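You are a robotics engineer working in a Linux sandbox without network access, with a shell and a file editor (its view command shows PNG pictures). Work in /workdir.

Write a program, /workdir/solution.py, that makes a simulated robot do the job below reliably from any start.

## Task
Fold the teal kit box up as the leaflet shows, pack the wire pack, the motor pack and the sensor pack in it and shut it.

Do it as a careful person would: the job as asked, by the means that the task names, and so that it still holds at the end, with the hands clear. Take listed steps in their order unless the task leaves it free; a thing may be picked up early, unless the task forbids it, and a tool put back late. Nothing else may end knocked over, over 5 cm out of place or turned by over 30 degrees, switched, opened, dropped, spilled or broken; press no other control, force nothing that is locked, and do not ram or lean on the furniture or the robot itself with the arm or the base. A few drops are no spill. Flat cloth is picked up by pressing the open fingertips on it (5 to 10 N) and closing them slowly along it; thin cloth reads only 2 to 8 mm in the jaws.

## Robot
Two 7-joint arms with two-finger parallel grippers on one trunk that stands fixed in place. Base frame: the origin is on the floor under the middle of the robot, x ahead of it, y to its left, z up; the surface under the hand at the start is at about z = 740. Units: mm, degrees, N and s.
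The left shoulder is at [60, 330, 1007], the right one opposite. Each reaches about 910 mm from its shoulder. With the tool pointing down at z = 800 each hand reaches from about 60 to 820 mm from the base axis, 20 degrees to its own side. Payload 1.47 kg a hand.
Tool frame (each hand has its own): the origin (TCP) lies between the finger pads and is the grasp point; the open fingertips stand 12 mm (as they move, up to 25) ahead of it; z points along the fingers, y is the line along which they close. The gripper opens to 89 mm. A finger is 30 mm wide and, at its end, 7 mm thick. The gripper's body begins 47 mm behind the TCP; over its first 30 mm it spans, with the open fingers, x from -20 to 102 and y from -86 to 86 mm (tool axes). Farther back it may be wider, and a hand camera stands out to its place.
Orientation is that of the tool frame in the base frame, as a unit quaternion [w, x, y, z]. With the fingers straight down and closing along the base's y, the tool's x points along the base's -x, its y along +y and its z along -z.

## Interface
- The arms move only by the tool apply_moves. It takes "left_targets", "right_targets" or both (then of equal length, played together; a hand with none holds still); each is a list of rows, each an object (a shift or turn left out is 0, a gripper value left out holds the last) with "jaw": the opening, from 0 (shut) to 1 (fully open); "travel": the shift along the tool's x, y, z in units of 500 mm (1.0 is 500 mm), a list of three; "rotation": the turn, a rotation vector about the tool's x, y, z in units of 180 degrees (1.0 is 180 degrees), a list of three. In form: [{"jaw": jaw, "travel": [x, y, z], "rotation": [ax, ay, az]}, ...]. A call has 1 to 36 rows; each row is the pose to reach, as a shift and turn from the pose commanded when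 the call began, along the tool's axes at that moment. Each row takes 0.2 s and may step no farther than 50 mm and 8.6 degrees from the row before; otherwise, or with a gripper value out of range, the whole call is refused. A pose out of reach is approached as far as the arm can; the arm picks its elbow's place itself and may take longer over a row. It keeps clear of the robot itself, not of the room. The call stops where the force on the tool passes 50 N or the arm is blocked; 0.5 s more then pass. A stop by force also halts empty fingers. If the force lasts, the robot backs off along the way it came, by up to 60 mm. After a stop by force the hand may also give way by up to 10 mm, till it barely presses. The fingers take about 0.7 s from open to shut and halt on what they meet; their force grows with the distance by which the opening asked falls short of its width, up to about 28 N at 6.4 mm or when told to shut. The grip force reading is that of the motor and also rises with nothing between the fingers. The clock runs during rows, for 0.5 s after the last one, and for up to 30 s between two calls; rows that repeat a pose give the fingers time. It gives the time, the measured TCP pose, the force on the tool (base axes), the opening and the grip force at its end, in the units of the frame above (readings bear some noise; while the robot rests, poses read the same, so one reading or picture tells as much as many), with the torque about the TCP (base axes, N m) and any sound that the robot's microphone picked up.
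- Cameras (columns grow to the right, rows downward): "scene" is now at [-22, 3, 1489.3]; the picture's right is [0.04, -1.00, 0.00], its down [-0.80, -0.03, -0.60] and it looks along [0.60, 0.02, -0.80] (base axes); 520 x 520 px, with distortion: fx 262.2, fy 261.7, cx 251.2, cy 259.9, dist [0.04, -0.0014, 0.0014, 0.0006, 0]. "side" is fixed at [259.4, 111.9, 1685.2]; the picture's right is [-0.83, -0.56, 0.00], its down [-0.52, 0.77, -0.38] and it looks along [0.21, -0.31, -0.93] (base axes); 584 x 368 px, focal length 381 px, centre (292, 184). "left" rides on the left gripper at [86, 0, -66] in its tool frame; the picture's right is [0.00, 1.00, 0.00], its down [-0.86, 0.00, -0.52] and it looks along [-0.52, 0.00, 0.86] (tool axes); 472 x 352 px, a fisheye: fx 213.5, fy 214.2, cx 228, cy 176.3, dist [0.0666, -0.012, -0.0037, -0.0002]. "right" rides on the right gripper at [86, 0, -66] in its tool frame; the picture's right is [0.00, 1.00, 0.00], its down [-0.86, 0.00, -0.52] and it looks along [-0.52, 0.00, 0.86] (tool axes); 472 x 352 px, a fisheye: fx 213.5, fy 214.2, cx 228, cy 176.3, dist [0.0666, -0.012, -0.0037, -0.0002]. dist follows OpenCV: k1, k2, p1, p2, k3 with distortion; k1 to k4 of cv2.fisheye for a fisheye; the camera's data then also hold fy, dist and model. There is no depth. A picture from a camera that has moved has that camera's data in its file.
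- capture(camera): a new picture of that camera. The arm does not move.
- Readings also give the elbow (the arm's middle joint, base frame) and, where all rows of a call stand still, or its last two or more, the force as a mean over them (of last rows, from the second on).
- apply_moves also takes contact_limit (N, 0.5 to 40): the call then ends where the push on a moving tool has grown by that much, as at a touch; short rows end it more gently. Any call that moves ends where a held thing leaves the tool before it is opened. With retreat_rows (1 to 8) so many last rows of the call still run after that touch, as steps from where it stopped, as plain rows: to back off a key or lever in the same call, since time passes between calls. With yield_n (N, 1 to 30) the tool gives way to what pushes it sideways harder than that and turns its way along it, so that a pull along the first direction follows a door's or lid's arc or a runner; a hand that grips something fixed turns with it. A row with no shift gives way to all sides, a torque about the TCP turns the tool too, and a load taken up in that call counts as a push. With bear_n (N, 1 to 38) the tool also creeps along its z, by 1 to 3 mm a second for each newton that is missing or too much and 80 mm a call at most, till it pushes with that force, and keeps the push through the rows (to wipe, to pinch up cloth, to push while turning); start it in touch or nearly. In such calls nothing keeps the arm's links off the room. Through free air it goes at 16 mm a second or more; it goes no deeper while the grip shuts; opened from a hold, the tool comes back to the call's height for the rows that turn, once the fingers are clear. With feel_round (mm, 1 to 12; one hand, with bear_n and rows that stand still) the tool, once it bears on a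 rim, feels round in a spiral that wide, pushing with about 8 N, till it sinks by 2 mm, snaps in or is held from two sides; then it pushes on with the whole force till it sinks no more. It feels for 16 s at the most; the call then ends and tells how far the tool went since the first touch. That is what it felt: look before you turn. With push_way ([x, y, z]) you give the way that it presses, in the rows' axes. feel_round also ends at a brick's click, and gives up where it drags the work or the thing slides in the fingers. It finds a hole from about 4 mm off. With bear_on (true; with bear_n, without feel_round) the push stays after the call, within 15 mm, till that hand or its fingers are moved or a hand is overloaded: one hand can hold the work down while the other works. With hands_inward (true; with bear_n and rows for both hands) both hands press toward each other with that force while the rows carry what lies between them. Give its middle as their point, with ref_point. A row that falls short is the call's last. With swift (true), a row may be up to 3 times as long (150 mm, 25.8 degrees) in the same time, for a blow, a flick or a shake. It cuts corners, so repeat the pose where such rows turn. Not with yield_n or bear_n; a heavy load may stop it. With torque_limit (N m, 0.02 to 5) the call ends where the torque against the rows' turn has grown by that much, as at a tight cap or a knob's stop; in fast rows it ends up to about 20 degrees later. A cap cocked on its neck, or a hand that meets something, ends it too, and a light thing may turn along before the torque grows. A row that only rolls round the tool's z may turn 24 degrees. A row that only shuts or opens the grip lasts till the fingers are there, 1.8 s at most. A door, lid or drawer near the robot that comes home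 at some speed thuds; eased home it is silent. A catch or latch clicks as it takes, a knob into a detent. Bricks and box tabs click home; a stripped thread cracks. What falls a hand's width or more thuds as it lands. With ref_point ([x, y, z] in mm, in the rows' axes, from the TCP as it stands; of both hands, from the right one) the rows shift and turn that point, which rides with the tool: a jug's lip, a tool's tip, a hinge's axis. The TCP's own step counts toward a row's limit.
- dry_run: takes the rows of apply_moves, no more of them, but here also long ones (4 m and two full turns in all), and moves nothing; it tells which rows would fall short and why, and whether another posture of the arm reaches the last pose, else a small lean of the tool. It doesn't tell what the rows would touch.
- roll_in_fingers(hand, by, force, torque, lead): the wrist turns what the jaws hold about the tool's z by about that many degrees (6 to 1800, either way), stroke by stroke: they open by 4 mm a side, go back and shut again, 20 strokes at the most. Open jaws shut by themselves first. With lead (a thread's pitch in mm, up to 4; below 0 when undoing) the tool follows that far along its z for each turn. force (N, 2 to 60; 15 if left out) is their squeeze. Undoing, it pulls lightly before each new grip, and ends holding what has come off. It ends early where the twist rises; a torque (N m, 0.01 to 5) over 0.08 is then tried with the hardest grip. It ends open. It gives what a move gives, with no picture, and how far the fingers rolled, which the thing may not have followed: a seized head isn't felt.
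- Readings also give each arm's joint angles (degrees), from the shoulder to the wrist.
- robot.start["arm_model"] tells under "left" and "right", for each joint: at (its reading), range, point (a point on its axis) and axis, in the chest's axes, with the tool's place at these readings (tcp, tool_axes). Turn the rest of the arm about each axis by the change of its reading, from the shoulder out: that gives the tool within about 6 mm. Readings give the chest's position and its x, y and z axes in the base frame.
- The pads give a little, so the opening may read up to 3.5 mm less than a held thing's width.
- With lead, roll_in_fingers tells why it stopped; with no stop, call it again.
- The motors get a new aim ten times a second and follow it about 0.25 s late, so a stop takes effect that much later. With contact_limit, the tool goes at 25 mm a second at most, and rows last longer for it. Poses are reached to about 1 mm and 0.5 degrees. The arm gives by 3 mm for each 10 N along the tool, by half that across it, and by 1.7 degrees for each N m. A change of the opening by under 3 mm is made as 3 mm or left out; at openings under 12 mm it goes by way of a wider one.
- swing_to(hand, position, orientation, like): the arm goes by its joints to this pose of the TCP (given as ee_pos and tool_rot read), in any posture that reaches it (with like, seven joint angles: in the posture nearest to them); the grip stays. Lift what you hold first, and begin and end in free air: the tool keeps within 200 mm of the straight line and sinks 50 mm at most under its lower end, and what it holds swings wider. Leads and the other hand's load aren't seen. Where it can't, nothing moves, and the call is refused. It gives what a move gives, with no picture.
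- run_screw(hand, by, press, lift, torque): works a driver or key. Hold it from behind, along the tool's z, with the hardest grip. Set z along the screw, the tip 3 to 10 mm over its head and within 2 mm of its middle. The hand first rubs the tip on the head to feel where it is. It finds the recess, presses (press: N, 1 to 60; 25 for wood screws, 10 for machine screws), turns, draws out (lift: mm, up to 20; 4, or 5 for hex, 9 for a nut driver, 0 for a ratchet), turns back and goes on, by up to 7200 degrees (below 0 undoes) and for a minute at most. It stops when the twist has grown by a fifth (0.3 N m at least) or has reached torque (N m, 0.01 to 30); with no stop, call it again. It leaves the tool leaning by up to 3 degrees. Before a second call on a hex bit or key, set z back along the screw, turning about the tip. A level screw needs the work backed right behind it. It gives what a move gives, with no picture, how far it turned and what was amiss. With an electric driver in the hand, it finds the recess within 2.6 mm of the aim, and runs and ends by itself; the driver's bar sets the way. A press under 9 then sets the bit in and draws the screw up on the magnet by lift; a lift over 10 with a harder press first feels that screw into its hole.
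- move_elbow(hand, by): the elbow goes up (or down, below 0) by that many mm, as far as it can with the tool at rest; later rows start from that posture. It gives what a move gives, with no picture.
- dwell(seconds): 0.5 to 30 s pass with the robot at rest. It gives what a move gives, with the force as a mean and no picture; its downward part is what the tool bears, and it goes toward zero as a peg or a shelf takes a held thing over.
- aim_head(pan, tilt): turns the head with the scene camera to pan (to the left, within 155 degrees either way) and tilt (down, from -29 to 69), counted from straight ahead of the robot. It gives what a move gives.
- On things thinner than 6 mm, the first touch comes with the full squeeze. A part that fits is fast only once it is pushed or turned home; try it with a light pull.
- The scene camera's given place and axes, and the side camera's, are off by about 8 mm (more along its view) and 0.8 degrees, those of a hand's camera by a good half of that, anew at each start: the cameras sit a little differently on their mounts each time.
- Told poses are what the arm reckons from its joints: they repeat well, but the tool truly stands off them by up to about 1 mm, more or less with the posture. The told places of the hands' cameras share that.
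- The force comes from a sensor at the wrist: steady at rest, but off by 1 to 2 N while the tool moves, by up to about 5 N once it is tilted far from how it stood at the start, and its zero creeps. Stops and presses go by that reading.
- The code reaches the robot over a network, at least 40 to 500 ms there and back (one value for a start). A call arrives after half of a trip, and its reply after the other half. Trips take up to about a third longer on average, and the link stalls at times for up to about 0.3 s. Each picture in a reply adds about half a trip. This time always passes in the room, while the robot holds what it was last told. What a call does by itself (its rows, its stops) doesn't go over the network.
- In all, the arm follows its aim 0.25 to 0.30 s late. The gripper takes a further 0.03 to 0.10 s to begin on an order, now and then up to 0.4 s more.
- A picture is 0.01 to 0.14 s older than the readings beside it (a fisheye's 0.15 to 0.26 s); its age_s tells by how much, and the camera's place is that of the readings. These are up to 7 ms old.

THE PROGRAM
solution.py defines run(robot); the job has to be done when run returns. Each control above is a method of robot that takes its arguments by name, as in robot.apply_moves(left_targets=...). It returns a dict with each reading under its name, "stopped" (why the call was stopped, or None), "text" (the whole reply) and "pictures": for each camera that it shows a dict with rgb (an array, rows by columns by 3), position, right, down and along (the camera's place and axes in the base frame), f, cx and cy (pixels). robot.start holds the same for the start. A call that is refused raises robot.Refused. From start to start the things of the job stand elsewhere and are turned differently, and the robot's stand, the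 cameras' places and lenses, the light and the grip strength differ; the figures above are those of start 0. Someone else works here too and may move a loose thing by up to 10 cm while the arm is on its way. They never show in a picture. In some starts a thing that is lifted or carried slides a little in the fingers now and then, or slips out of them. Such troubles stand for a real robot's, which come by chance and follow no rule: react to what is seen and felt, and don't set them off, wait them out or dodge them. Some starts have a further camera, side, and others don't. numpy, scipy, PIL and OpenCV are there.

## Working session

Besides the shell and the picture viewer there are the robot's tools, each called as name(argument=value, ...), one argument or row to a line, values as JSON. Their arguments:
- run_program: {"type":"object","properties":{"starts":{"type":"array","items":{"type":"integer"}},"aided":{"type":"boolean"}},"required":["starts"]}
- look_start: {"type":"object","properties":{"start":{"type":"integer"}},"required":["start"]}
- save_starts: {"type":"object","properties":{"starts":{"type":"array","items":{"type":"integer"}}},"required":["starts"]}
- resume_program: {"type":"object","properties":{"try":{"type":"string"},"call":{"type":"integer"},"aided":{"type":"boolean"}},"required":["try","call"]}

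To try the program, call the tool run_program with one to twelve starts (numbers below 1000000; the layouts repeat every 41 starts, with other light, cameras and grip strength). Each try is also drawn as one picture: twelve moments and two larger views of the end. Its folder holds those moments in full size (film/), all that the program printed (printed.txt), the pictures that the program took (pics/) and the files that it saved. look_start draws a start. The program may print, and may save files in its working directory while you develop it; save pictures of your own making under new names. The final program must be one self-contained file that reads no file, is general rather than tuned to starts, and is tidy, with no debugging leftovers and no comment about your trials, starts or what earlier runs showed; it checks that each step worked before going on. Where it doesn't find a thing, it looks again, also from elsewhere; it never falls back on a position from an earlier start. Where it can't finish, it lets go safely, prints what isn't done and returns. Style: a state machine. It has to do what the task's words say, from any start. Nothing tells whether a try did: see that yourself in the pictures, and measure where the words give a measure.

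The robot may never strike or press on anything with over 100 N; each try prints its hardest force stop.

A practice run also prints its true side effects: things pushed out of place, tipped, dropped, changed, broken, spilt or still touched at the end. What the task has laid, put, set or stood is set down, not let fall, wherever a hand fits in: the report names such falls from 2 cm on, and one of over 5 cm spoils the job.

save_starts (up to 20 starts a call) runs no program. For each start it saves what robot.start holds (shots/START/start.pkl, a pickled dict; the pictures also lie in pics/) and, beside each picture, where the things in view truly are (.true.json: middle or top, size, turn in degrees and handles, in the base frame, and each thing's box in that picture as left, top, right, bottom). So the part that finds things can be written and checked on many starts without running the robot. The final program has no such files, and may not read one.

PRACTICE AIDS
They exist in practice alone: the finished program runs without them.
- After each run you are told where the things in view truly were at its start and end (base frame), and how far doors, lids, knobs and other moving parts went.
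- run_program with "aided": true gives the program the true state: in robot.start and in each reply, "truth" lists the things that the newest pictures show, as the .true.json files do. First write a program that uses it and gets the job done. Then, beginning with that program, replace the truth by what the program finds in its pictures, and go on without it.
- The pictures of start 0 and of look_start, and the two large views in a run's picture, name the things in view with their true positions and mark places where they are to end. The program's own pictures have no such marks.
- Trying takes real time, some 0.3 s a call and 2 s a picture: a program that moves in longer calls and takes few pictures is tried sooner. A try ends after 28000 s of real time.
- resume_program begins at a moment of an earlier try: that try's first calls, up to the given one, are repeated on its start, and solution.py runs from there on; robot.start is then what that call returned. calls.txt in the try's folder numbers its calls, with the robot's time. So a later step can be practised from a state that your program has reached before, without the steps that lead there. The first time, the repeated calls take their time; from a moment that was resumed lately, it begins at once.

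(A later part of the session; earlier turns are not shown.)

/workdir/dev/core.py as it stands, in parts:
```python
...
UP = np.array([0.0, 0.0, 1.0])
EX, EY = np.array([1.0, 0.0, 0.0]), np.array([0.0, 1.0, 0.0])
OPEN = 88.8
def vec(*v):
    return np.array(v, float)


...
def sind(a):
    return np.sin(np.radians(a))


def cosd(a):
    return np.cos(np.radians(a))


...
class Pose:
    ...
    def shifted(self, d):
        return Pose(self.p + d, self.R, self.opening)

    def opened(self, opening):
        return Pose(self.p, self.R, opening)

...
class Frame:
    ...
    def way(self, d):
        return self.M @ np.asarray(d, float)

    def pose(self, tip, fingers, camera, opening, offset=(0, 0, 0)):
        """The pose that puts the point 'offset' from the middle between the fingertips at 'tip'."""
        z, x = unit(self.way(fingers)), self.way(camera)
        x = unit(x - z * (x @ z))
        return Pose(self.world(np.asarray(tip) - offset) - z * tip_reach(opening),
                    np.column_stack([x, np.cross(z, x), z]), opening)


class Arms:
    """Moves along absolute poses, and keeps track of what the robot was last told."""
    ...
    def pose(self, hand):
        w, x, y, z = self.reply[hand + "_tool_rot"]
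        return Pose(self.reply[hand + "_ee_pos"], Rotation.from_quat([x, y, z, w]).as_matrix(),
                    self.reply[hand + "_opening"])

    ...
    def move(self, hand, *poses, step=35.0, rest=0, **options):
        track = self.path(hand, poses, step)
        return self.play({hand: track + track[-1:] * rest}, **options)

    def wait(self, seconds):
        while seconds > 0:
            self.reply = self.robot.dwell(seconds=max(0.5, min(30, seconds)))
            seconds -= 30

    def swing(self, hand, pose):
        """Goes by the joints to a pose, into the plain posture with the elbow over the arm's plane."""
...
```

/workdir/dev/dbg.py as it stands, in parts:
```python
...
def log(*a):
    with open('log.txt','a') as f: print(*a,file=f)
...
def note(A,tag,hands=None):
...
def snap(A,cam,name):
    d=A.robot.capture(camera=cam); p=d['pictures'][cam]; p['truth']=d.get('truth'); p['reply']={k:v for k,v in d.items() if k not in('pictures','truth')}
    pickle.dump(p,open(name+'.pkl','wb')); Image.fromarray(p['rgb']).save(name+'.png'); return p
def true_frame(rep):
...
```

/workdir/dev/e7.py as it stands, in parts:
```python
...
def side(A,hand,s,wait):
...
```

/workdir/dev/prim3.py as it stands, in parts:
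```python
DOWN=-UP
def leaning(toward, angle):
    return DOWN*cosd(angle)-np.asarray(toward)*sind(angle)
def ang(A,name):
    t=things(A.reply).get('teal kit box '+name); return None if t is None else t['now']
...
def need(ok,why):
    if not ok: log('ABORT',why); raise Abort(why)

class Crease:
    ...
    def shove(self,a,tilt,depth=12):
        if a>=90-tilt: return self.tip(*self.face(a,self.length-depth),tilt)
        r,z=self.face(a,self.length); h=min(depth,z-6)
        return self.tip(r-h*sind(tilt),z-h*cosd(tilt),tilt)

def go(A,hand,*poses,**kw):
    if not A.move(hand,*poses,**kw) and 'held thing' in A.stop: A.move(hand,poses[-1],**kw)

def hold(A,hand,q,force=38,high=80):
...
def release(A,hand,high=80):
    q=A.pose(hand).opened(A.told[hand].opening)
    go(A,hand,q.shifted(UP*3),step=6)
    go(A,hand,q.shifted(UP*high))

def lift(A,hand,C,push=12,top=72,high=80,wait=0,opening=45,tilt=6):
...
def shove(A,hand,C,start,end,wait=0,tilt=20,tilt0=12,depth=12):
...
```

```bash
cd /workdir/dev; tail -2 ../runs/028_start39/calls.txt; ../L 30 | cut -c1-150; cat >> prim4.py <<'EOF'
def wings(A,ends):
    for s,e in zip((-1,1),ends):
        B=true_frame(A.reply)
        hold(A,'left',B.pose((-58*s,-205,3),DOWN,EY,0))
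        C=Crease(true_frame(A.reply),(82*s,-205,0),EX*s,-EY,43)
        need(lift(A,'right',C),'lift')
        shove(A,'right',C,26,e,10,depth=7)
        A.move('right',B.pose((0,-365,110),DOWN,-EY,0))
        release(A,'left')
EOF
cat > e14.py <<'EOF'
def run(robot):
    A=Arms(robot); B=true_frame(A.reply)
    A.swing('right',B.pose((0,-365,200),DOWN,-EY,OPEN))
    A.move('left',B.pose((0,-100,150),DOWN,EY,0))
    try:
        wings(A,(152,152))
    except Abort: pass
    snap(A,'scene','s')
    log(A.reply['truth'])
EOF
cat core.py dbg.py prim3.py prim4.py e14.py > ../solution.py
```

```text
196 374.6 s apply_moves
197 374.8 s capture
/workdir/runs/028_start39
325s grip | L(-89.8 366.4 3.4) F(0.2 -0.2 0.3) o36 | box(401 -80 741) y-5 WT=82 FW=90 LS=89 RS=89
326s lifted | L(-90.3 367.0 93.2) F(0.4 0.3 -0.5) o36 | box(401 -80 741) y-5 IW=97 WT=82 LS=89 RS=89
   ! stopped in row 3 (left hand): the force on the tool changed by as much as was asked
332s down | L(-42.7 -0.6 6.3) F(-0.1 -0.0 0.5) o36 | box(401 -80 741) y-5 IW=97 WT=82 FW=90 LS=89 RS=89 LFE=90
335s packed | L(-43.4 0.1 107.3) F(0.1 0.1 0.1) o44 | box(401 -80 741) y-5 IW=97 WT=82 FW=90 LS=89 RS=89 LFE=90
340s grip | L(-49.3 263.4 3.8) F(0.1 -0.1 0.0) o56 | box(401 -80 741) y-5 IW=97 WT=82 FW=90 LFE=90
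342s lifted | L(-49.9 263.8 93.5) F(0.2 -0.3 -0.5) o56 | box(401 -80 741) y-5 IW=97 WT=82 FW=90 LFE=90
   ! stopped in row 3 (left hand): the force on the tool changed by as much as was asked
346s down | L(3.7 -1.1 6.4) F(0.1 -0.2 -0.2) o56 | box(401 -80 741) y-5 IW=97 WT=82 FW=90 LS=89 RS=89 LFE=90
349s packed | L(3.5 -0.6 108.3) F(0.2 -0.2 0.1) o64 | box(401 -80 741) y-5 IW=97 WT=82 FW=90 LS=89 RS=89 LFE=90
355s grip | L(34.0 329.5 3.7) F(0.2 -0.1 0.6) o61 | box(401 -80 741) y-5 IW=97 WT=82 FW=90 LFE=90
356s lifted | L(33.1 331.0 94.3) F(0.3 -0.1 -0.3) o61 | box(401 -80 741) y-5 WT=82 FW=90 LS=89 RS=89
   ! stopped in row 3 (left hand): the force on the tool changed by as much as was asked
362s down | L(50.1 -0.4 6.3) F(0.3 0.1 0.4) o61 | box(401 -80 741) y-5 IW=97 WT=82 FW=90 LS=89 RS=89 LFE=90
364s packed | L(49.4 -1.2 108.4) F(0.1 0.0 -0.4) o70 | box(401 -80 741) y-5 IW=97 WT=82 FW=90 LS=89 RS=89 LFE=90
368s grip | L(-0.1 67.7 27.7) F(0.6 0.1 0.0) o10 | box(401 -80 742) y-6 IW=97 WT=83 FW=90 LS=89 RS=89 LFE=90
372s dragged | L(-4.4 278.8 28.8) F(-0.0 -0.7 0.1) o10 | box(420 130 742) y-2 IW=97 WT=83 FW=90 LS=89 RS=89 LFE=90
375s moved | L(-0.7 68.0 111.2) F(0.2 -0.1 0.1) o30 | box(420 130 741) y-2 IW=96 WT=84 FW=90 LS=89 RS=89 LFE=90
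[{'name': 'teal kit box', 'centre': [420.0, 130.0, 741.0], 'size': [173.0, 143.0, 3.0], 'yaw': 178.0, 'tilt': 0, 'foot_top_z': [740.0, 743.0]}, {'name
```

resume_program(
  try="runs/028_start39",
  call=197,
  aided=true,
)

```text
start 39: the program ran to its end; ended at 482 s after 53 calls; force stops 0; side effects: none; picture: runs/029_start39/film.png
truly, at the start (base frame, mm): teal kit box middle [399.0, -75.0, 741.0], turned 175.0 degrees; wire pack middle [346.0, 294.0, 749.0], turned -11.0 degrees; teal kit box inside top [399.0, -77.0, 743.0], turned 175.0 degrees; motor pack middle [376.0, 188.0, 751.0], turned 136.0 degrees; sensor pack middle [465.0, 246.0, 749.0], turned -94.0 degrees; ceiling light key middle [789.0, 150.0, 1100.0], slid to -0.0 (shut 0.0, open 2.0); teal kit box back wall middle [391.0, -172.0, 741.0], turned to -0.0 degrees (shut 90.0, open 0.0); teal kit box left back ear middle [503.0, -181.0, 741.0], turned to 0.0 degrees (shut 90.0, open 0.0); teal kit box left side middle [511.0, -85.0, 741.0], turned to -0.0 degrees (shut 90.0, open 0.0); box leaflet middle [684.0, -129.0, 873.0], turned -92.0 degrees; teal kit box lid middle [383.0, -264.0, 741.0], turned to -0.0 degrees (shut 90.0, open 0.0); teal kit box left lid wing middle [484.0, -276.0, 741.0], turned to 0.0 degrees (shut 90.0, open 0.0); door lever middle [822.0, 561.0, 1021.0], turned to -0.0 degrees (shut 0.0, open 40.0); teal kit box front wall middle [407.0, 22.0, 741.0], turned to -0.0 degrees (shut 90.0, open 0.0); teal kit box left front ear middle [519.0, 12.0, 741.0], turned to -0.0 degrees (shut 90.0, open 0.0); teal kit box right back ear middle [279.0, -162.0, 741.0], turned to 0.0 degrees (shut 90.0, open 0.0)
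truly, at the end (base frame, mm): teal kit box middle [420.0, 130.0, 741.0], turned 178.0 degrees; wire pack middle [377.0, 130.0, 752.0], turned 87.0 degrees; teal kit box inside top [420.0, 128.0, 743.0], turned 178.0 degrees; motor pack middle [423.0, 129.0, 754.0], turned 88.0 degrees; sensor pack middle [468.0, 128.0, 752.0], turned -93.0 degrees; teal kit box right lid wing middle [329.0, -59.0, 761.0], turned to 88.2 degrees (shut 90.0, open 0.0); teal kit box lid middle [412.0, -59.0, 741.0], turned to 0.0 degrees (shut 90.0, open 0.0); teal kit box lid flap middle [409.0, -146.0, 742.0], turned to 0.3 degrees (shut 90.0, open 0.0); teal kit box right back ear middle [358.0, 60.0, 767.0], turned to 81.8 degrees (shut 90.0, open 0.0); teal kit box back wall middle [416.0, 33.0, 741.0], turned to -0.0 degrees (shut 90.0, open 0.0); teal kit box left lid wing middle [494.0, -65.0, 761.0], turned to 89.8 degrees (shut 90.0, open 0.0); teal kit box left back ear middle [475.0, 56.0, 767.0], turned to 82.7 degrees (shut 90.0, open 0.0); teal kit box right side middle [333.0, 134.0, 767.0], turned to 89.1 degrees (shut 90.0, open 0.0); teal kit box left side middle [506.0, 127.0, 767.0], turned to 89.1 degrees (shut 90.0, open 0.0); teal kit box wall top middle [422.0, 199.0, 793.0], turned to 84.0 degrees (shut 90.0, open 0.0); teal kit box inner wall middle [422.0, 195.0, 768.0], turned to 95.2 degrees (shut 90.0, open 0.0)
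truly, parts that move: ceiling light key slides from 0 (shut) to 2 (open) mm: -0 at the start, -0 to -0 on the way, -0 at the end; teal kit box back wall turns from 90 (shut) to 0 (open) degrees: -0 at the start, -0.2 to 0.2 on the way, -0 at the end; teal kit box left back ear turns from 90 (shut) to 0 (open) degrees: 0 at the start, 0 to 82.8 on the way, 82.7 at the end; teal kit box left side turns from 90 (shut) to 0 (open) degrees: -0 at the start, -0 to 89.2 on the way, 89.1 at the end; teal kit box lid turns from 90 (shut) to 0 (open) degrees: -0 at the start, -0 to 0.1 on the way, 0 at the end; teal kit box left lid wing turns from 90 (shut) to 0 (open) degrees: 0 at the start, 0 to 150.4 on the way, 89.8 at the end; door lever turns from 0 (shut) to 40 (open) degrees: -0 at the start, -0 to -0 on the way, -0 at the end; teal kit box front wall turns from 90 (shut) to 0 (open) degrees: -0 at the start, -0 to 89.7 on the way, 89.5 at the end
```

```bash
cd /workdir/dev; tail -2 ../runs/029_start39/calls.txt; ../L 30 | cut -c1-200 | head -24; cat >> prim4.py <<'EOF'
def flap(A,end,wait=10):
    B=true_frame(A.reply)
    hold(A,'left',B.pose((0,-145,3+7*sind(15)),leaning(EY,15),EX,0),force=36,high=100)
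    C=Crease(true_frame(A.reply),(0,-256,0),-EY,EX,43)
    need(lift(A,'right',C),'lift')
    shove(A,'right',C,26,end,wait,depth=7)
    release(A,'left')
EOF
cat > e15.py <<'EOF'
def run(robot):
    A=Arms(robot); B=true_frame(A.reply)
    A.move('right',B.pose((0,-330,120),DOWN,EX,45))
    try:
        flap(A,174)
    except Abort: pass
    snap(A,'scene','s')
    log(A.reply['truth'])
EOF
cat core.py dbg.py prim3.py prim4.py e15.py > ../solution.py
```

```text
249 482.1 s apply_moves
250 482.2 s capture
/workdir/runs/029_start39
390s hold3 | L(57.6 -204.4 2.0) F(0.4 0.5 35.5) o0 | box(420 130 742) y-2 LS=89 RS=89 LFE=90 LBE=83 RBE=82
405s lift | R(-72.7 -205.8 42.5) F(-9.1 -1.3 11.7) o47 | box(420 129 742) y-2 RW=68 LS=89 RS=89 LFE=90 LBE=83 RBE=82
407s set | R(-116.3 -205.6 31.3) F(-0.2 -0.1 -0.4) o45 | box(420 129 742) y-2 RW=32 LS=89 RS=89 LFE=90 LBE=83 RBE=82
413s over | R(-57.5 -204.1 18.8) F(-2.6 1.1 1.9) o0 | box(420 129 742) y-2 RW=148 LS=89 RS=89 LFE=90 LBE=83 RBE=82
423s held | R(-57.3 -204.5 18.7) F(-1.0 1.0 2.1) o0 | box(420 129 742) y-2 RW=148 LS=89 RS=89 LFE=90 LBE=83 RBE=82
426s rel | R(-102.2 -205.6 87.8) F(-0.5 -0.1 -0.7) o0 | box(420 129 742) y-2 RW=88 LS=89 RS=89 LFE=90 LBE=83 RBE=82
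439s hold2 | L(-58.5 -204.1 2.1) F(-0.2 1.1 35.4) o0 | box(420 130 742) y-2 IW=95 WT=84 RW=88 LS=89 RS=89
454s lift | R(72.8 -205.4 42.0) F(5.6 -0.6 6.3) o46 | box(420 130 742) y-2 IW=95 LW=72 RW=88 LS=89 RS=89
457s set | R(115.5 -204.5 31.5) F(-0.0 0.1 -0.2) o44 | box(420 130 742) y-2 IW=95 LW=34 RW=88 LS=89 RS=89
462s over | R(58.5 -205.1 18.5) F(2.5 0.6 1.6) o0 | box(420 130 742) y-2 LW=148 RW=88 LS=89 RS=89 LFE=90 LBE=83 RBE=82
464s more | R(57.7 -204.9 17.7) F(2.6 0.6 1.5) o0 | box(420 130 742) y-2 LW=150 RW=88 LS=89 RS=89 LFE=90 LBE=83 RBE=82
475s held | R(57.4 -204.9 17.5) F(2.3 0.4 1.3) o0 | box(420 130 742) y-2 LW=150 RW=88 LS=89 RS=89 LFE=90 LBE=83 RBE=82
477s rel | R(102.4 -205.1 87.8) F(-0.2 0.2 -0.3) o0 | box(420 130 742) y-2 IW=95 LW=90 RW=88 LS=89 RS=89
[{'name': 'teal kit box', 'centre': [420.0, 130.0, 741.0], 'size': [173.0, 143.0, 3.0], 'yaw': 178.0, 'tilt': 0, 'foot_top_z': [740.0, 743.0]}, {'name': 'wire pack', 'centre': [377.0, 130.0, 752.0], '
```

View /workdir/runs/029_start39/s.png

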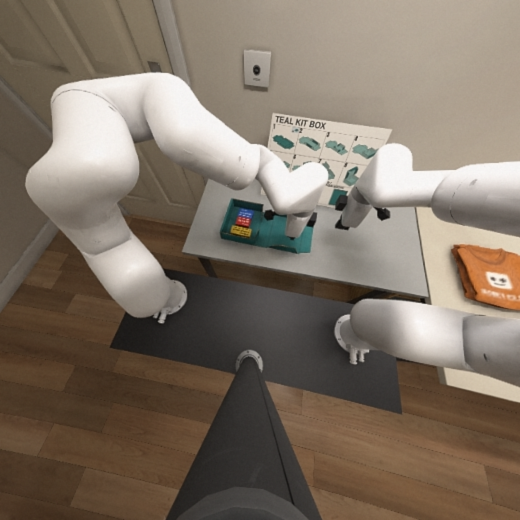

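```bash
cd /workdir/dev; cat >> prim4.py <<'EOF'
def lid_point(bw,lam,rho,d):
    """Y, Z of the point rho along the lid and d towards its inner side."""
    a=bw+lam
    return vec(0,-71.5-51.5*cosd(bw)-rho*cosd(a)+d*sind(a),1.5+51.5*sind(bw)+rho*sind(a)+d*cosd(a))
def steady(A,force=18):
    B=true_frame(A.reply)
    q=B.pose((0,69-7*cosd(45),54+7*sind(45)),leaning(EY,45),EX,0)
    hold(A,'left',q,force=force,high=40)
def raise_lid(A,f,top=70):
    B=true_frame(A.reply)
    def at(a,o,up=0):
        lam=min(a,38)*0.5; bw=a-lam*0.72
        g=f-min(a,50)*0.4
        p=lid_point(bw,lam,133+(18+up)*cosd(g),(18+up)*sind(g))
        t=bw+lam+g-90
        return B.pose(p,leaning(EY,t),EX,3).opened(o)
    A.move('right',at(0,30,60),at(0,30),step=25)
    A.move('right',at(0,0),rest=3); note(A,'grip')
    for rng in ((5,10,20),(30,40,50),(60,top)):
        A.move('right',*[at(a,0) for a in rng],step=15); note(A,'raise',['right'])
    A.wait(3)
    A.move('right',*[at(a,0) for a in np.linspace(top,0.57*top-5,4)[1:]],step=15); note(A,'back',['right'])
    a=0.57*top-5
    go(A,'right',at(a,30),rest=2); go(A,'right',at(a,30,55)); note(A,'free',['right'])
def push_lid(A):
    B=true_frame(A.reply)
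    def at(bw,lam,t,rho=110,gap=0):
        a=bw+lam; n=vec(0,-sind(a),-cosd(a)); across=-EY*cosd(t)-UP*sind(t)
        return B.pose(lid_point(bw,lam,rho,-1.5-gap-7*abs(across@n)),leaning(-EY,t),EX,0)
    q=at(12,0,80,150)
    A.move('right',q.shifted(UP*120+B.way(-EY*40)),q.shifted(B.way(-EY*40)+UP*20),at(18,0,80,120))
    note(A,'under',['right'])
    for rng in (((30,10,75),(45,18,65)),((65,22,55),(88,25,45)),((90,45,35),(90,60,25))):
        A.move('right',*[at(*a) for a in rng],step=15); note(A,'push')
    snap(A,'scene','s1')
    release(A,'left',20); A.move('left',B.pose((0,130,110),leaning(EY,45),EX,0))
    for rng in (((90,66,20),),((90,72,20),),((90,78,20),),((90,84,20),),((90,90,20),)):
        A.move('right',*[at(*a) for a in rng],step=6); note(A,'shut',['right'])
    A.move('right',at(90,90,20,gap=-4),step=3,rest=3); note(A,'press',['right'])
    A.wait(10)
    for g in (3,10,30,80):
        A.move('right',at(90,90,20,gap=g),step=10,rest=3); note(A,'off',['right'])
    snap(A,'left','l'); snap(A,'right','r')
EOF
cat > e15.py <<'EOF'
def run(robot):
    A=Arms(robot); B=true_frame(A.reply)
    A.move('right',B.pose((0,-330,120),DOWN,EX,45))
    try:
        flap(A,174)
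        f=ang(A,'lid flap') or 103
        A.move('right',B.pose((0,-256,130),DOWN,EX,30))
        A.move('left',B.pose((0,60,130),DOWN,EX,0))
        steady(A)
        raise_lid(A,f)
        push_lid(A)
    except Abort: pass
    snap(A,'scene','s')
EOF
cat core.py dbg.py prim3.py prim4.py e15.py > ../solution.py
```

```text
(no output)
```

resume_program(
  try="runs/029_start39",
  call=250,
  aided=true,
)

```text
start 39: the program ran to its end; ended at 612 s after 65 calls; force stops 1, the hardest at 50 N; side effects: none; picture: runs/030_start39/film.png
truly, at the start (base frame, mm): teal kit box middle [399.0, -75.0, 741.0], turned 175.0 degrees; wire pack middle [346.0, 294.0, 749.0], turned -11.0 degrees; teal kit box inside top [399.0, -77.0, 743.0], turned 175.0 degrees; motor pack middle [376.0, 188.0, 751.0], turned 136.0 degrees; sensor pack middle [465.0, 246.0, 749.0], turned -94.0 degrees; ceiling light key middle [789.0, 150.0, 1100.0], slid to -0.0 (shut 0.0, open 2.0); teal kit box back wall middle [391.0, -172.0, 741.0], turned to -0.0 degrees (shut 90.0, open 0.0); teal kit box left back ear middle [503.0, -181.0, 741.0], turned to 0.0 degrees (shut 90.0, open 0.0); teal kit box left side middle [511.0, -85.0, 741.0], turned to -0.0 degrees (shut 90.0, open 0.0); box leaflet middle [684.0, -129.0, 873.0], turned -92.0 degrees; teal kit box lid middle [383.0, -264.0, 741.0], turned to -0.0 degrees (shut 90.0, open 0.0); teal kit box left lid wing middle [484.0, -276.0, 741.0], turned to 0.0 degrees (shut 90.0, open 0.0); door lever middle [822.0, 561.0, 1021.0], turned to -0.0 degrees (shut 0.0, open 40.0); teal kit box front wall middle [407.0, 22.0, 741.0], turned to -0.0 degrees (shut 90.0, open 0.0); teal kit box left front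 ear middle [519.0, 12.0, 741.0], turned to -0.0 degrees (shut 90.0, open 0.0); teal kit box right back ear middle [279.0, -162.0, 741.0], turned to 0.0 degrees (shut 90.0, open 0.0)
truly, at the end (base frame, mm): teal kit box middle [422.0, 141.0, 741.0], turned 179.0 degrees; wire pack middle [380.0, 141.0, 752.0], turned 88.0 degrees; teal kit box inside top [422.0, 140.0, 743.0], turned 179.0 degrees; motor pack middle [426.0, 142.0, 754.0], turned 89.0 degrees; sensor pack middle [471.0, 142.0, 752.0], turned -92.0 degrees; teal kit box wall top middle [424.0, 210.0, 793.0], turned to 90.1 degrees (shut 90.0, open 0.0); teal kit box front wall middle [424.0, 213.0, 767.0], turned to 89.4 degrees (shut 90.0, open 0.0); teal kit box inner wall middle [424.0, 206.0, 767.0], turned to 89.1 degrees (shut 90.0, open 0.0); teal kit box left front ear middle [481.0, 209.0, 767.0], turned to 89.6 degrees (shut 90.0, open 0.0); teal kit box right side middle [336.0, 143.0, 767.0], turned to 89.3 degrees (shut 90.0, open 0.0); teal kit box left side middle [509.0, 139.0, 767.0], turned to 89.3 degrees (shut 90.0, open 0.0); teal kit box right back ear middle [362.0, 71.0, 767.0], turned to 82.2 degrees (shut 90.0, open 0.0); teal kit box left back ear middle [479.0, 68.0, 767.0], turned to 83.1 degrees (shut 90.0, open 0.0); teal kit box back wall middle [420.0, 44.0, 744.0], turned to 6.5 degrees (shut 90.0, open 0.0); teal kit box right lid wing middle [336.0, -23.0, 805.0], turned to 88.2 degrees (shut 90.0, open 0.0); teal kit box lid middle [418.0, -34.0, 788.0], turned to 30.8 degrees (shut 90.0, open 0.0)
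truly, parts that move: ceiling light key slides from 0 (shut) to 2 (open) mm: -0 at the start, -0 to -0 on the way, -0 at the end; teal kit box back wall turns from 90 (shut) to 0 (open) degrees: -0 at the start, -0.3 to 27.1 on the way, 6.5 at the end; teal kit box left back ear turns from 90 (shut) to 0 (open) degrees: 0 at the start, 0 to 83.1 on the way, 83.1 at the end; teal kit box left side turns from 90 (shut) to 0 (open) degrees: -0 at the start, -0 to 89.3 on the way, 89.3 at the end; teal kit box lid turns from 90 (shut) to 0 (open) degrees: -0 at the start, -0 to 47 on the way, 30.8 at the end; teal kit box left lid wing turns from 90 (shut) to 0 (open) degrees: 0 at the start, 0 to 150.4 on the way, 89.7 at the end; door lever turns from 0 (shut) to 40 (open) degrees: -0 at the start, -0 to -0 on the way, -0 at the end; teal kit box front wall turns from 90 (shut) to 0 (open) degrees: -0 at the start, -0 to 90.1 on the way, 89.4 at the end
```

```bash
cd /workdir; ./L | cut -c1-210
```

```text
/workdir/runs/030_start39
495s hold2 | L(-0.8 -143.9 2.5) F(0.7 0.0 34.1) o0 | box(420 130 742) y-2 IW=95 WT=84 LW=90 RW=88 LS=89 RS=89
509s lift | R(-1.1 -249.1 41.7) F(-2.0 -9.0 11.4) o47 | box(420 130 742) y-2 IW=95 WT=84 FLAP=66 LW=90 RW=88 LS=89 RS=89
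513s set | R(0.7 -291.4 32.1) F(-0.0 0.1 -0.4) o45 | box(420 130 742) y-2 IW=95 WT=84 FLAP=31 LW=90 RW=88 LS=89 RS=89
518s over | R(0.5 -226.1 7.5) F(0.4 -2.7 5.8) o0 | box(420 130 742) y-2 IW=95 WT=84 FLAP=172 LW=90 RW=88 LS=89 RS=89
520s more | R(0.5 -226.0 7.2) F(-1.4 -1.9 10.1) o0 | box(420 130 742) y-2 IW=95 WT=84 FLAP=172 LW=90 RW=88 LS=89 RS=89
521s more | R(0.4 -226.1 7.0) F(-1.8 -2.0 14.1) o0 | box(420 130 742) y-2 IW=95 WT=84 FLAP=172 LW=90 RW=88 LS=89 RS=89
523s more | R(0.7 -226.2 6.9) F(-3.9 -1.3 18.8) o0 | box(420 130 742) y-2 IW=95 WT=84 FLAP=172 LW=90 RW=88 LS=89 RS=89
525s more | R(0.8 -226.2 6.8) F(-3.9 -1.4 22.8) o0 | box(420 130 742) y-2 IW=95 WT=84 FLAP=172 LW=90 RW=88 LS=89 RS=89
535s held | R(0.9 -226.2 6.8) F(-3.6 -1.4 22.6) o0 | box(420 131 742) y-2 IW=95 WT=84 FLAP=172 LW=90 RW=88 LS=89 RS=89
538s rel | R(-0.2 -268.4 90.4) F(0.1 -0.4 -0.3) o0 | box(420 131 742) y-2 IW=95 WT=84 FLAP=104 LW=90 RW=88 LS=89 RS=89
550s hold1 | L(-1.4 64.9 55.7) F(3.5 -1.9 16.3) o0 | box(420 131 742) y-2 IW=92 WT=87 FW=89 FLAP=104 LW=90 RW=88 LS=89 RS=89 RFE=90
554s grip | L(-1.4 65.0 55.7) F(3.5 -1.7 16.4) o0 R(0.7 -250.8 19.5) F(-0.5 1.5 -0.5) o3 | box(420 131 742) y-2 IW=92 WT=88 FW=89 FLAP=103 LW=90 RW=88 LS=89 RS=89 RFE=90
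556s raise | R(-0.2 -236.2 80.6) F(0.7 -1.6 -1.1) o3 | box(419 131 743) y-2 TILT2 IW=91 WT=88 FW=90 BW=11 LID=9 FLAP=97 LW=90 RW=88 LS=89 RS=89 RFE=90
558s raise | R(0.4 -174.7 153.9) F(0.5 -1.3 -1.0) o3 | box(420 131 744) y-2 TILT2 IW=91 WT=88 FW=90 BW=25 LID=30 FLAP=82 LW=90 RW=88 LS=89 RS=89 RFE=90
   ! right hand out of reach, approached as far as the arm can: row 6 (row 6: the arm is stretched; short by 8.0 mm and 3.0 degrees)
560s raise | R(0.3 -125.4 176.5) F(3.5 -1.2 -0.9) o3 | box(420 130 747) y-2 TILT4 IW=90 WT=89 FW=90 BW=27 LID=47 FLAP=78 LW=90 RW=88 LS=89 RS=89 RFE=90
566s back | R(0.3 -214.2 113.8) F(1.1 -0.5 -0.8) o3 | box(420 130 743) y-2 TILT1 IW=90 WT=90 FW=89 BW=12 LID=27 FLAP=88 LW=90 RW=88 LS=89 RS=89 RFE=90
569s free | R(-0.5 -181.2 157.9) F(-0.1 -0.0 -0.9) o30 | box(420 130 743) y-2 TILT1 IW=90 WT=90 FW=89 LID=21 FLAP=88 LW=90 RW=88 LS=89 RS=89 RFE=90
   ! stopped in row 24 (right hand): the force on the tool passed its limit at 50 N (the readings are from after the stop)
575s under | R(3.1 -254.4 42.2) F(-1.1 -0.8 6.8) o0 | box(420 130 741) y-2 IW=90 WT=90 FW=89 LID=21 FLAP=88 LW=90 RW=88 LS=89 RS=89 RFE=90
578s push | L(-0.2 66.4 56.6) F(2.6 0.9 6.3) o0 R(-0.1 -166.1 133.2) F(-0.1 -1.7 0.1) o0 | box(420 133 742) y-3 TILT1 IW=90 WT=90 FW=90 BW=25 LID=42 FLAP=88 LW=90 RW=88 LS=89 RS=89 RFE=90
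581s push | L(0.6 66.3 57.5) F(2.8 0.8 7.5) o0 R(-1.3 -36.7 156.9) F(0.2 -0.8 0.3) o0 | box(422 141 741) y-1 IW=89 WT=90 FW=90 LID=31 FLAP=90 RW=88 LS=89 RS=89 RFE=90
583s push | L(0.6 66.3 57.5) F(2.7 0.8 7.4) o0 R(-0.9 20.6 111.6) F(0.1 -0.4 0.0) o0 | box(422 141 741) y-1 IW=89 WT=90 FW=90 BW=6 LID=31 RW=88 LS=89 RS=89 RFE=90
588s shut | R(-1.1 26.1 101.1) F(0.0 -0.4 0.0) o0 | box(422 141 741) y-1 IW=89 WT=90 FW=89 BW=6 LID=31 RW=88 LS=89 RS=89 RFE=90
589s shut | R(-1.0 30.8 90.2) F(-0.2 -0.4 0.2) o0 | box(422 141 741) y-1 IW=89 WT=90 FW=89 BW=6 LID=31 RW=88 LS=89 RS=89 RFE=90
590s shut | R(-0.6 33.9 79.7) F(0.0 -0.4 0.0) o0 | box(422 141 741) y-1 IW=89 WT=90 FW=89 BW=6 LID=31 RW=88 LS=89 RS=89 RFE=90
591s shut | R(-0.4 35.7 69.5) F(0.0 0.0 -0.1) o0 | box(422 141 741) y-1 IW=89 WT=90 FW=89 BW=6 LID=31 RW=88 LS=89 RS=89 RFE=90
592s shut | R(-0.9 37.2 58.9) F(0.1 -0.5 0.0) o0 | box(422 141 741) y-1 IW=89 WT=90 FW=89 BW=6 LID=31 RW=88 LS=89 RS=89 RFE=90
594s press | R(-0.8 36.7 54.1) F(-0.2 -0.5 0.0) o0 | box(422 141 741) y-1 IW=89 WT=90 FW=89 BW=6 LID=31 RW=88 LS=89 RS=89 RFE=90
606s off | R(-0.7 36.7 61.4) F(-0.2 -0.4 -0.3) o0 | box(422 141 741) y-1 IW=89 WT=90 FW=89 BW=6 LID=31 RW=88 LS=89 RS=89 RFE=90
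608s off | R(-1.1 36.6 68.7) F(0.0 -0.2 -0.3) o0 | box(422 141 741) y-1 IW=89 WT=90 FW=89 BW=6 LID=31 RW=88 LS=89 RS=89 RFE=90
609s off | R(-1.3 36.6 88.5) F(0.0 -0.2 -0.1) o0 | box(422 141 741) y-1 IW=89 WT=90 FW=89 BW=6 LID=31 RW=88 LS=89 RS=89 RFE=90
612s off | R(-1.1 35.8 138.5) F(-0.2 -0.5 -0.3) o0 | box(422 141 741) y-1 IW=89 WT=90 FW=89 BW=6 LID=31 RW=88 LS=89 RS=89 RFE=90
```

View /workdir/runs/030_start39/film.png

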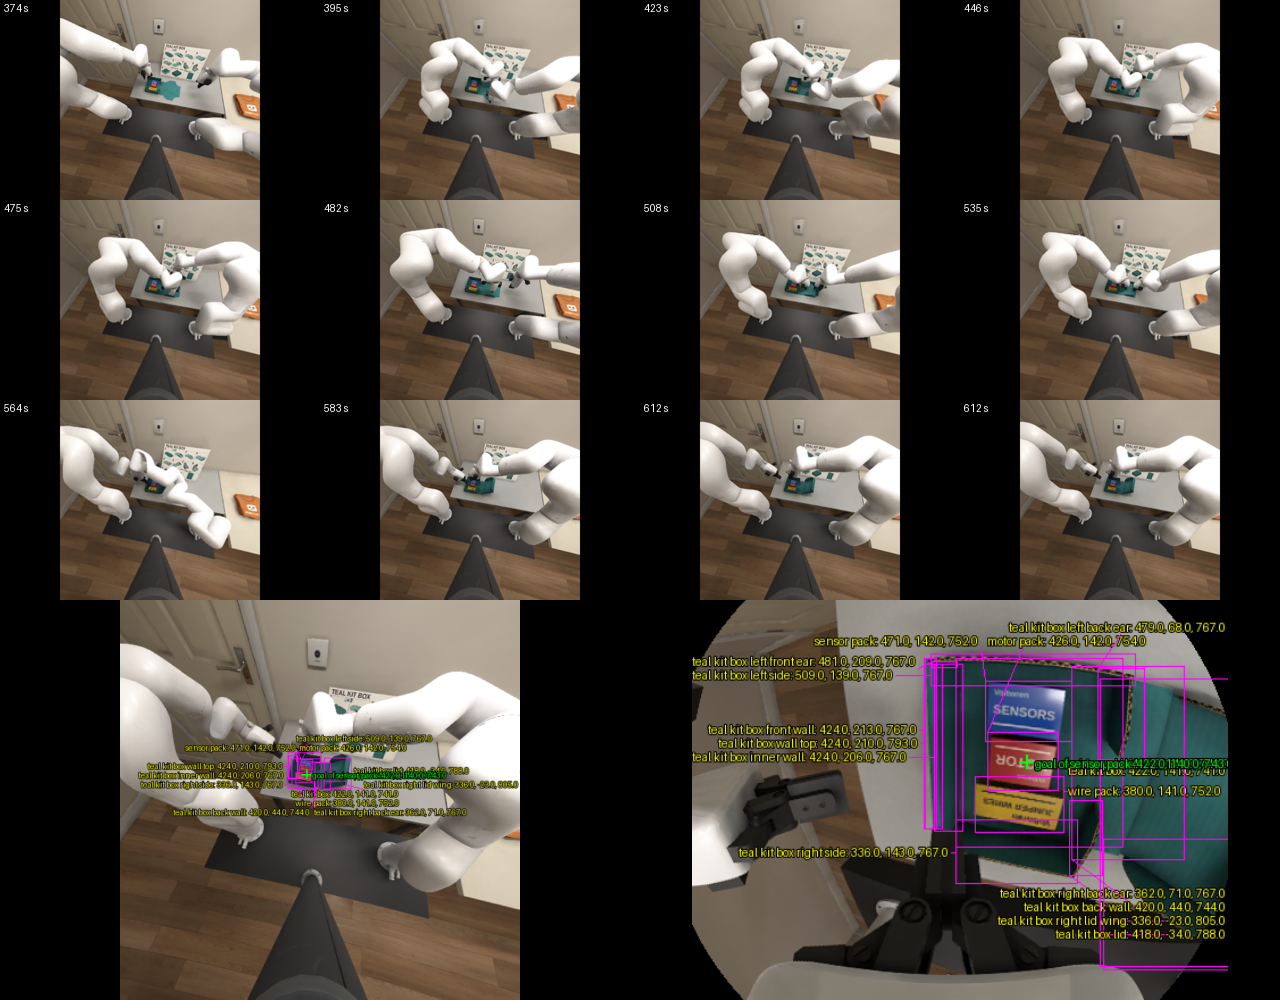

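```bash
cd /workdir/dev; python - <<'EOF'
s=open('prim4.py').read()
i=s.index('def steady'); s=s[:i]+'''def steady(A,force=18):
    B=true_frame(A.reply)
    t=50
    q=B.pose((86.5,20-15*cosd(t),52+15*sind(t)),leaning(EY,t),-EY,0)
    hold(A,'left',q,force=force,high=40)
def raise_lid(A,top=75):
    B=true_frame(A.reply)
    def at(a,o,up=0):
        t=a-38
        p=lid_point(a,0,68,16)+vec(-82,0,0)-leaning(EY,t)*up
        return B.pose(p,leaning(EY,t),EY,3).opened(o)
    A.move('right',at(0,24,50).shifted(UP*50),at(0,24,50),at(0,24),step=25)
    A.move('right',at(0,0),rest=3); note(A,'grip')
    for rng in ((5,10,20),(30,40,50),(60,top)):
        A.move('right',*[at(a,0) for a in rng],step=15); note(A,'raise',['right'])
    A.wait(3)
    a=0.57*top-5
    A.move('right',*[at(a,0) for a in np.linspace(top,a,4)[1:]],step=15); note(A,'back',['right'])
    go(A,'right',at(a,24),rest=2); go(A,'right',at(a,24,70)); note(A,'free',['right'])
    return a
def push_lid(A,a0):
    B=true_frame(A.reply)
    def at(bw,lam,t,rho=105,gap=0):
        a=bw+lam; n=vec(0,-sind(a),-cosd(a)); across=-EY*cosd(t)-UP*sind(t)
        return B.pose(lid_point(bw,lam,rho,-1.5-gap-7*abs(across@n)),leaning(-EY,t),EX,0)
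    A.move('right',B.pose((-40,-200,200),DOWN,EX,0),B.pose((0,-270,160),leaning(-EY,55),EX,0),at(a0-12,0,62,165),at(a0-10,0,62))
    note(A,'under',['right'])
    for rng in (((a0,3,62),(50,10,58)),((70,12,50),(90,14,45)),((90,30,38),(90,45,30)),((90,55,25),)):
        A.move('right',*[at(*a) for a in rng],step=15); note(A,'push')
    snap(A,'left','l1')
    release(A,'left',12); A.move('left',A.told['left'].shifted(B.way(EY*100+UP*30)))
    for rng in (((90,62,20),),((90,68,20),),((90,74,20),),((90,80,20),),((90,85,20),),((90,90,20),)):
        A.move('right',*[at(*a) for a in rng],step=6); note(A,'shut',['right'])
    A.move('right',at(90,90,20,gap=-4),step=3,rest=3); note(A,'press',['right'])
    A.wait(10)
    for g in (3,10,30,80):
        A.move('right',at(90,90,20,gap=g),step=10,rest=3); note(A,'off',['right'])
    snap(A,'left','l'); snap(A,'right','r')
'''
open('prim4.py','w').write(s)
EOF
cat > e15.py <<'EOF'
def run(robot):
    A=Arms(robot); B=true_frame(A.reply)
    A.move('right',B.pose((0,-330,120),DOWN,EX,45))
    try:
        flap(A,172)
        A.move('right',B.pose((-40,-270,130),DOWN,EX,30))
        A.move('left',B.pose((40,60,150),DOWN,EX,0))
        steady(A)
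        a=raise_lid(A)
        push_lid(A,a)
    except Abort: pass
    snap(A,'scene','s')
EOF
cat core.py dbg.py prim3.py prim4.py e15.py > ../solution.py
```

```text
(no output)
```

resume_program(
  try="runs/029_start39",
  call=250,
  aided=true,
)

```text
start 39: the program ran to its end; ended at 615 s after 66 calls; force stops 0; side effects: starter box lid is still touched; picture: runs/031_start39/film.png
truly, at the start (base frame, mm): teal kit box middle [399.0, -75.0, 741.0], turned 175.0 degrees; wire pack middle [346.0, 294.0, 749.0], turned -11.0 degrees; teal kit box inside top [399.0, -77.0, 743.0], turned 175.0 degrees; motor pack middle [376.0, 188.0, 751.0], turned 136.0 degrees; sensor pack middle [465.0, 246.0, 749.0], turned -94.0 degrees; ceiling light key middle [789.0, 150.0, 1100.0], slid to -0.0 (shut 0.0, open 2.0); teal kit box back wall middle [391.0, -172.0, 741.0], turned to -0.0 degrees (shut 90.0, open 0.0); teal kit box left back ear middle [503.0, -181.0, 741.0], turned to 0.0 degrees (shut 90.0, open 0.0); teal kit box left side middle [511.0, -85.0, 741.0], turned to -0.0 degrees (shut 90.0, open 0.0); box leaflet middle [684.0, -129.0, 873.0], turned -92.0 degrees; teal kit box lid middle [383.0, -264.0, 741.0], turned to -0.0 degrees (shut 90.0, open 0.0); teal kit box left lid wing middle [484.0, -276.0, 741.0], turned to 0.0 degrees (shut 90.0, open 0.0); door lever middle [822.0, 561.0, 1021.0], turned to -0.0 degrees (shut 0.0, open 40.0); teal kit box front wall middle [407.0, 22.0, 741.0], turned to -0.0 degrees (shut 90.0, open 0.0); teal kit box left front ear middle [519.0, 12.0, 741.0], turned to -0.0 degrees (shut 90.0, open 0.0); teal kit box right back ear middle [279.0, -162.0, 741.0], turned to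 0.0 degrees (shut 90.0, open 0.0)
truly, at the end (base frame, mm): teal kit box middle [443.0, 257.0, 741.0], turned 164.0 degrees; wire pack middle [400.0, 262.0, 752.0], turned 76.0 degrees; teal kit box inside top [442.0, 256.0, 743.0], turned 164.0 degrees; motor pack middle [446.0, 254.0, 754.0], turned 75.0 degrees; sensor pack middle [489.0, 243.0, 752.0], turned -107.0 degrees; teal kit box lid flap middle [427.0, 200.0, 918.0], turned to 97.0 degrees (shut 90.0, open 0.0); teal kit box lid middle [420.0, 176.0, 856.0], turned to 24.2 degrees (shut 90.0, open 0.0); teal kit box left lid wing middle [509.0, 170.0, 858.0], turned to 73.8 degrees (shut 90.0, open 0.0); teal kit box left side middle [527.0, 234.0, 767.0], turned to 88.9 degrees (shut 90.0, open 0.0); teal kit box right lid wing middle [346.0, 217.0, 858.0], turned to 88.2 degrees (shut 90.0, open 0.0); teal kit box left front ear middle [517.0, 308.0, 768.0], turned to 89.6 degrees (shut 90.0, open 0.0); teal kit box wall top middle [461.0, 323.0, 793.0], turned to 84.3 degrees (shut 90.0, open 0.0); teal kit box inner wall middle [460.0, 320.0, 768.0], turned to 94.9 degrees (shut 90.0, open 0.0); teal kit box front wall middle [462.0, 326.0, 767.0], turned to 89.5 degrees (shut 90.0, open 0.0); teal kit box left back ear middle [481.0, 175.0, 768.0], turned to 88.0 degrees (shut 90.0, open 0.0); teal kit box back wall middle [421.0, 180.0, 766.0], turned to 69.8 degrees (shut 90.0, open 0.0)
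truly, parts that move: ceiling light key slides from 0 (shut) to 2 (open) mm: -0 at the start, -0 to -0 on the way, -0 at the end; teal kit box back wall turns from 90 (shut) to 0 (open) degrees: -0 at the start, -0.2 to 90.5 on the way, 69.8 at the end; teal kit box left back ear turns from 90 (shut) to 0 (open) degrees: 0 at the start, 0 to 90 on the way, 88 at the end; teal kit box left side turns from 90 (shut) to 0 (open) degrees: -0 at the start, -0 to 89.1 on the way, 88.9 at the end; teal kit box lid turns from 90 (shut) to 0 (open) degrees: -0 at the start, -0.1 to 42.8 on the way, 24.2 at the end; teal kit box left lid wing turns from 90 (shut) to 0 (open) degrees: 0 at the start, 0 to 89.8 on the way, 73.8 at the end; door lever turns from 0 (shut) to 40 (open) degrees: -0 at the start, -0 to -0 on the way, -0 at the end; teal kit box front wall turns from 90 (shut) to 0 (open) degrees: -0 at the start, -0 to 89.5 on the way, 89.5 at the end
```

```bash
cd /workdir; ./L | cut -c1-230 | tail -n +9 | sed -E 's/ (IW|WT|FW|LS|RS|LFE|RFE)=[0-9]+//g'
```

```text
532s held | R(0.6 -226.7 7.1) F(-1.0 -1.6 11.3) o0 | box(420 130 742) y-2 FLAP=172 LW=90 RW=88
534s rel | R(-0.2 -269.4 90.1) F(0.2 -0.1 -0.3) o0 | box(420 130 742) y-2 FLAP=104 LW=90 RW=88
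548s hold1 | L(85.9 10.2 62.8) F(3.9 -1.9 17.2) o0 | box(420 130 741) y-2 FLAP=104 RW=88
554s grip | L(85.9 10.3 62.7) F(3.6 -2.0 17.4) o0 R(-81.7 -190.5 16.7) F(0.9 -0.3 0.5) o3 | box(420 130 741) y-2 FLAP=104 LW=90 RW=90
556s raise | R(-83.3 -178.9 56.5) F(-1.0 -2.8 -0.9) o3 | box(418 131 745) y-3 TILT2 BW=12 LID=8 FLAP=104 LW=90 RW=88
557s raise | R(-84.6 -137.3 102.5) F(-3.5 -3.4 0.2) o3 | box(418 133 745) y-4 TILT2 BW=40 LID=10 FLAP=104 RW=88
559s raise | R(-85.0 -87.6 121.2) F(-3.0 -2.0 0.5) o3 | box(418 134 743) y-4 TILT1 LID=7 FLAP=104 LW=90 RW=88
565s back | R(-82.0 -154.9 87.3) F(0.9 2.6 -1.9) o3 | box(420 133 743) y-3 TILT1 BW=36 LID=1 FLAP=104 LW=90 RW=89
568s free | R(-82.7 -156.3 156.7) F(-0.1 0.2 0.2) o24 | box(420 132 741) y-3 BW=29 FLAP=104 RW=88
575s under | R(-0.2 -214.3 67.4) F(0.3 -1.0 0.6) o0 | box(420 132 741) y-3 BW=30 FLAP=104 LW=90 RW=88
577s push | L(85.8 10.0 62.5) F(3.8 0.2 17.3) o0 R(0.3 -163.7 128.4) F(0.3 -1.5 0.2) o0 | box(420 132 741) y-3 BW=54 LID=4 FLAP=104 LW=90 RW=88
580s push | L(85.8 10.0 62.5) F(3.4 0.3 17.6) o0 R(-1.2 -50.6 156.5) F(0.2 -1.8 1.1) o0 | box(420 133 741) y-3 BW=90 LID=13 FLAP=104 LW=90 RW=88
582s push | L(86.3 12.3 62.5) F(3.7 3.5 17.0) o0 R(-2.0 0.4 135.4) F(-5.3 -8.4 11.9) o0 | box(420 142 741) y-7 BW=90 LID=38 FLAP=104 LW=88 RW=88
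583s push | L(87.5 16.3 61.6) F(5.2 7.5 14.8) o0 R(-2.0 15.1 133.0) F(-10.8 -15.6 32.1) o0 | box(421 157 741) y-15 BW=89 LID=41 FLAP=104 LW=84 RW=88
589s shut | R(-1.6 20.5 104.3) F(-0.3 -1.0 1.5) o0 | box(429 192 741) y-23 BW=90 LID=38 FLAP=97 LW=74 RW=88
590s shut | R(-1.3 24.3 93.5) F(-0.2 -1.4 1.4) o0 | box(432 203 741) y-21 BW=90 LID=38 FLAP=97 LW=74 RW=88
592s shut | R(-1.9 29.5 84.1) F(-0.3 -0.7 0.1) o0 | box(440 246 741) y-16 BW=77 LID=26 FLAP=97 LW=74 RW=88
593s shut | R(-1.4 32.7 74.5) F(0.0 -0.8 0.0) o0 | box(441 249 741) y-16 BW=78 LID=26 FLAP=97 LW=74 RW=88
594s shut | R(-0.9 33.6 65.6) F(-0.2 -0.9 0.4) o0 | box(441 251 741) y-16 BW=78 LID=26 FLAP=97 LW=74 RW=88
596s shut | R(-1.8 34.5 56.9) F(-0.2 -0.4 0.4) o0 | box(442 254 741) y-16 BW=78 LID=26 FLAP=97 LW=74 RW=88
597s press | R(-1.7 33.9 52.6) F(-0.1 -0.8 -0.2) o0 | box(442 255 741) y-16 BW=78 LID=26 FLAP=97 LW=74 RW=88
609s off | R(-1.6 33.6 59.7) F(-0.2 -0.7 -0.3) o0 | box(442 256 741) y-16 BW=77 LID=26 FLAP=97 LW=74 RW=88
611s off | R(-1.4 33.5 67.2) F(-0.1 -0.9 0.1) o0 | box(442 257 741) y-16 BW=76 LID=26 FLAP=97 LW=74 RW=88
612s off | R(-1.6 34.4 87.2) F(-0.3 -0.4 0.2) o0 | box(443 257 741) y-16 BW=75 LID=25 FLAP=97 LW=74 RW=88
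615s off | R(-1.6 34.1 136.9) F(-0.1 -0.7 0.0) o0 | box(443 257 741) y-16 BW=70 LID=24 FLAP=97 LW=74 RW=88
```

View /workdir/runs/031_start39/l1.png

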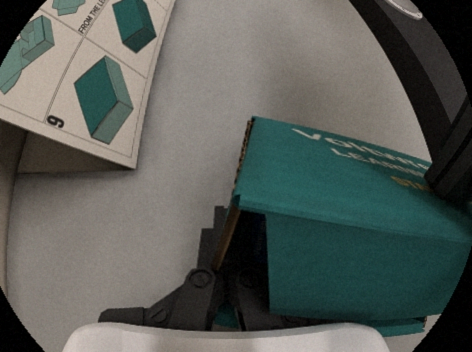

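```bash
cd /workdir/dev; sed -i 's/q=B.pose((86.5,20-15\*cosd(t),52+15\*sind(t))/q=B.pose((86.5,56-15*cosd(t),52+15*sind(t))/; s/def steady(A,force=18)/def steady(A,force=22)/; s/((90,30,38),(90,45,30)),((90,55,25),))/((90,30,38),(90,42,30)),((90,50,25),))/; s/for rng in (((90,62,20),),/for rng in (((90,56,20),),((90,62,20),),/' prim4.py; cat core.py dbg.py prim3.py prim4.py e15.py > ../solution.py
```

```text
(no output)
```

resume_program(
  try="runs/029_start39",
  call=250,
  aided=true,
)

```text
start 39: the program ran to its end; ended at 614 s after 67 calls; force stops 0; side effects: starter box lid is still touched; picture: runs/032_start39/film.png
truly, at the start (base frame, mm): teal kit box middle [399.0, -75.0, 741.0], turned 175.0 degrees; wire pack middle [346.0, 294.0, 749.0], turned -11.0 degrees; teal kit box inside top [399.0, -77.0, 743.0], turned 175.0 degrees; motor pack middle [376.0, 188.0, 751.0], turned 136.0 degrees; sensor pack middle [465.0, 246.0, 749.0], turned -94.0 degrees; ceiling light key middle [789.0, 150.0, 1100.0], slid to -0.0 (shut 0.0, open 2.0); teal kit box back wall middle [391.0, -172.0, 741.0], turned to -0.0 degrees (shut 90.0, open 0.0); teal kit box left back ear middle [503.0, -181.0, 741.0], turned to 0.0 degrees (shut 90.0, open 0.0); teal kit box left side middle [511.0, -85.0, 741.0], turned to -0.0 degrees (shut 90.0, open 0.0); box leaflet middle [684.0, -129.0, 873.0], turned -92.0 degrees; teal kit box lid middle [383.0, -264.0, 741.0], turned to -0.0 degrees (shut 90.0, open 0.0); teal kit box left lid wing middle [484.0, -276.0, 741.0], turned to 0.0 degrees (shut 90.0, open 0.0); door lever middle [822.0, 561.0, 1021.0], turned to -0.0 degrees (shut 0.0, open 40.0); teal kit box front wall middle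 [407.0, 22.0, 741.0], turned to -0.0 degrees (shut 90.0, open 0.0); teal kit box left front ear middle [519.0, 12.0, 741.0], turned to -0.0 degrees (shut 90.0, open 0.0); teal kit box right back ear middle [279.0, -162.0, 741.0], turned to 0.0 degrees (shut 90.0, open 0.0)
truly, at the end (base frame, mm): teal kit box middle [419.0, 139.0, 741.0], turned 177.0 degrees; wire pack middle [376.0, 139.0, 752.0], turned 87.0 degrees; teal kit box inside top [419.0, 137.0, 743.0], turned 177.0 degrees; motor pack middle [423.0, 138.0, 754.0], turned 87.0 degrees; sensor pack middle [468.0, 136.0, 752.0], turned -93.0 degrees; teal kit box lid flap middle [421.0, 173.0, 856.0], turned to 103.2 degrees (shut 90.0, open 0.0); teal kit box lid middle [418.0, 112.0, 833.0], turned to 59.8 degrees (shut 90.0, open 0.0); teal kit box wall top middle [422.0, 207.0, 793.0], turned to 84.3 degrees (shut 90.0, open 0.0); teal kit box right lid wing middle [336.0, 130.0, 820.0], turned to 88.2 degrees (shut 90.0, open 0.0); teal kit box left lid wing middle [501.0, 123.0, 820.0], turned to 89.6 degrees (shut 90.0, open 0.0); teal kit box left front ear middle [480.0, 204.0, 767.0], turned to 89.6 degrees (shut 90.0, open 0.0); teal kit box inner wall middle [422.0, 203.0, 768.0], turned to 94.9 degrees (shut 90.0, open 0.0); teal kit box front wall middle [422.0, 210.0, 767.0], turned to 89.5 degrees (shut 90.0, open 0.0); teal kit box right side middle [332.0, 143.0, 767.0], turned to 89.4 degrees (shut 90.0, open 0.0); teal kit box left side middle [506.0, 135.0, 767.0], turned to 89.4 degrees (shut 90.0, open 0.0); teal kit box back wall middle [416.0, 63.0, 767.0], turned to 81.7 degrees (shut 90.0, open 0.0)
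truly, parts that move: ceiling light key slides from 0 (shut) to 2 (open) mm: -0 at the start, -0 to -0 on the way, -0 at the end; teal kit box back wall turns from 90 (shut) to 0 (open) degrees: -0 at the start, -0.2 to 90.5 on the way, 81.7 at the end; teal kit box left back ear turns from 90 (shut) to 0 (open) degrees: 0 at the start, 0 to 90 on the way, 90 at the end; teal kit box left side turns from 90 (shut) to 0 (open) degrees: -0 at the start, -0 to 89.4 on the way, 89.4 at the end; teal kit box lid turns from 90 (shut) to 0 (open) degrees: -0 at the start, -0 to 91.1 on the way, 59.8 at the end; teal kit box left lid wing turns from 90 (shut) to 0 (open) degrees: 0 at the start, 0 to 89.8 on the way, 89.6 at the end; door lever turns from 0 (shut) to 40 (open) degrees: -0 at the start, -0 to -0 on the way, -0 at the end; teal kit box front wall turns from 90 (shut) to 0 (open) degrees: -0 at the start, -0 to 89.5 on the way, 89.5 at the end
```

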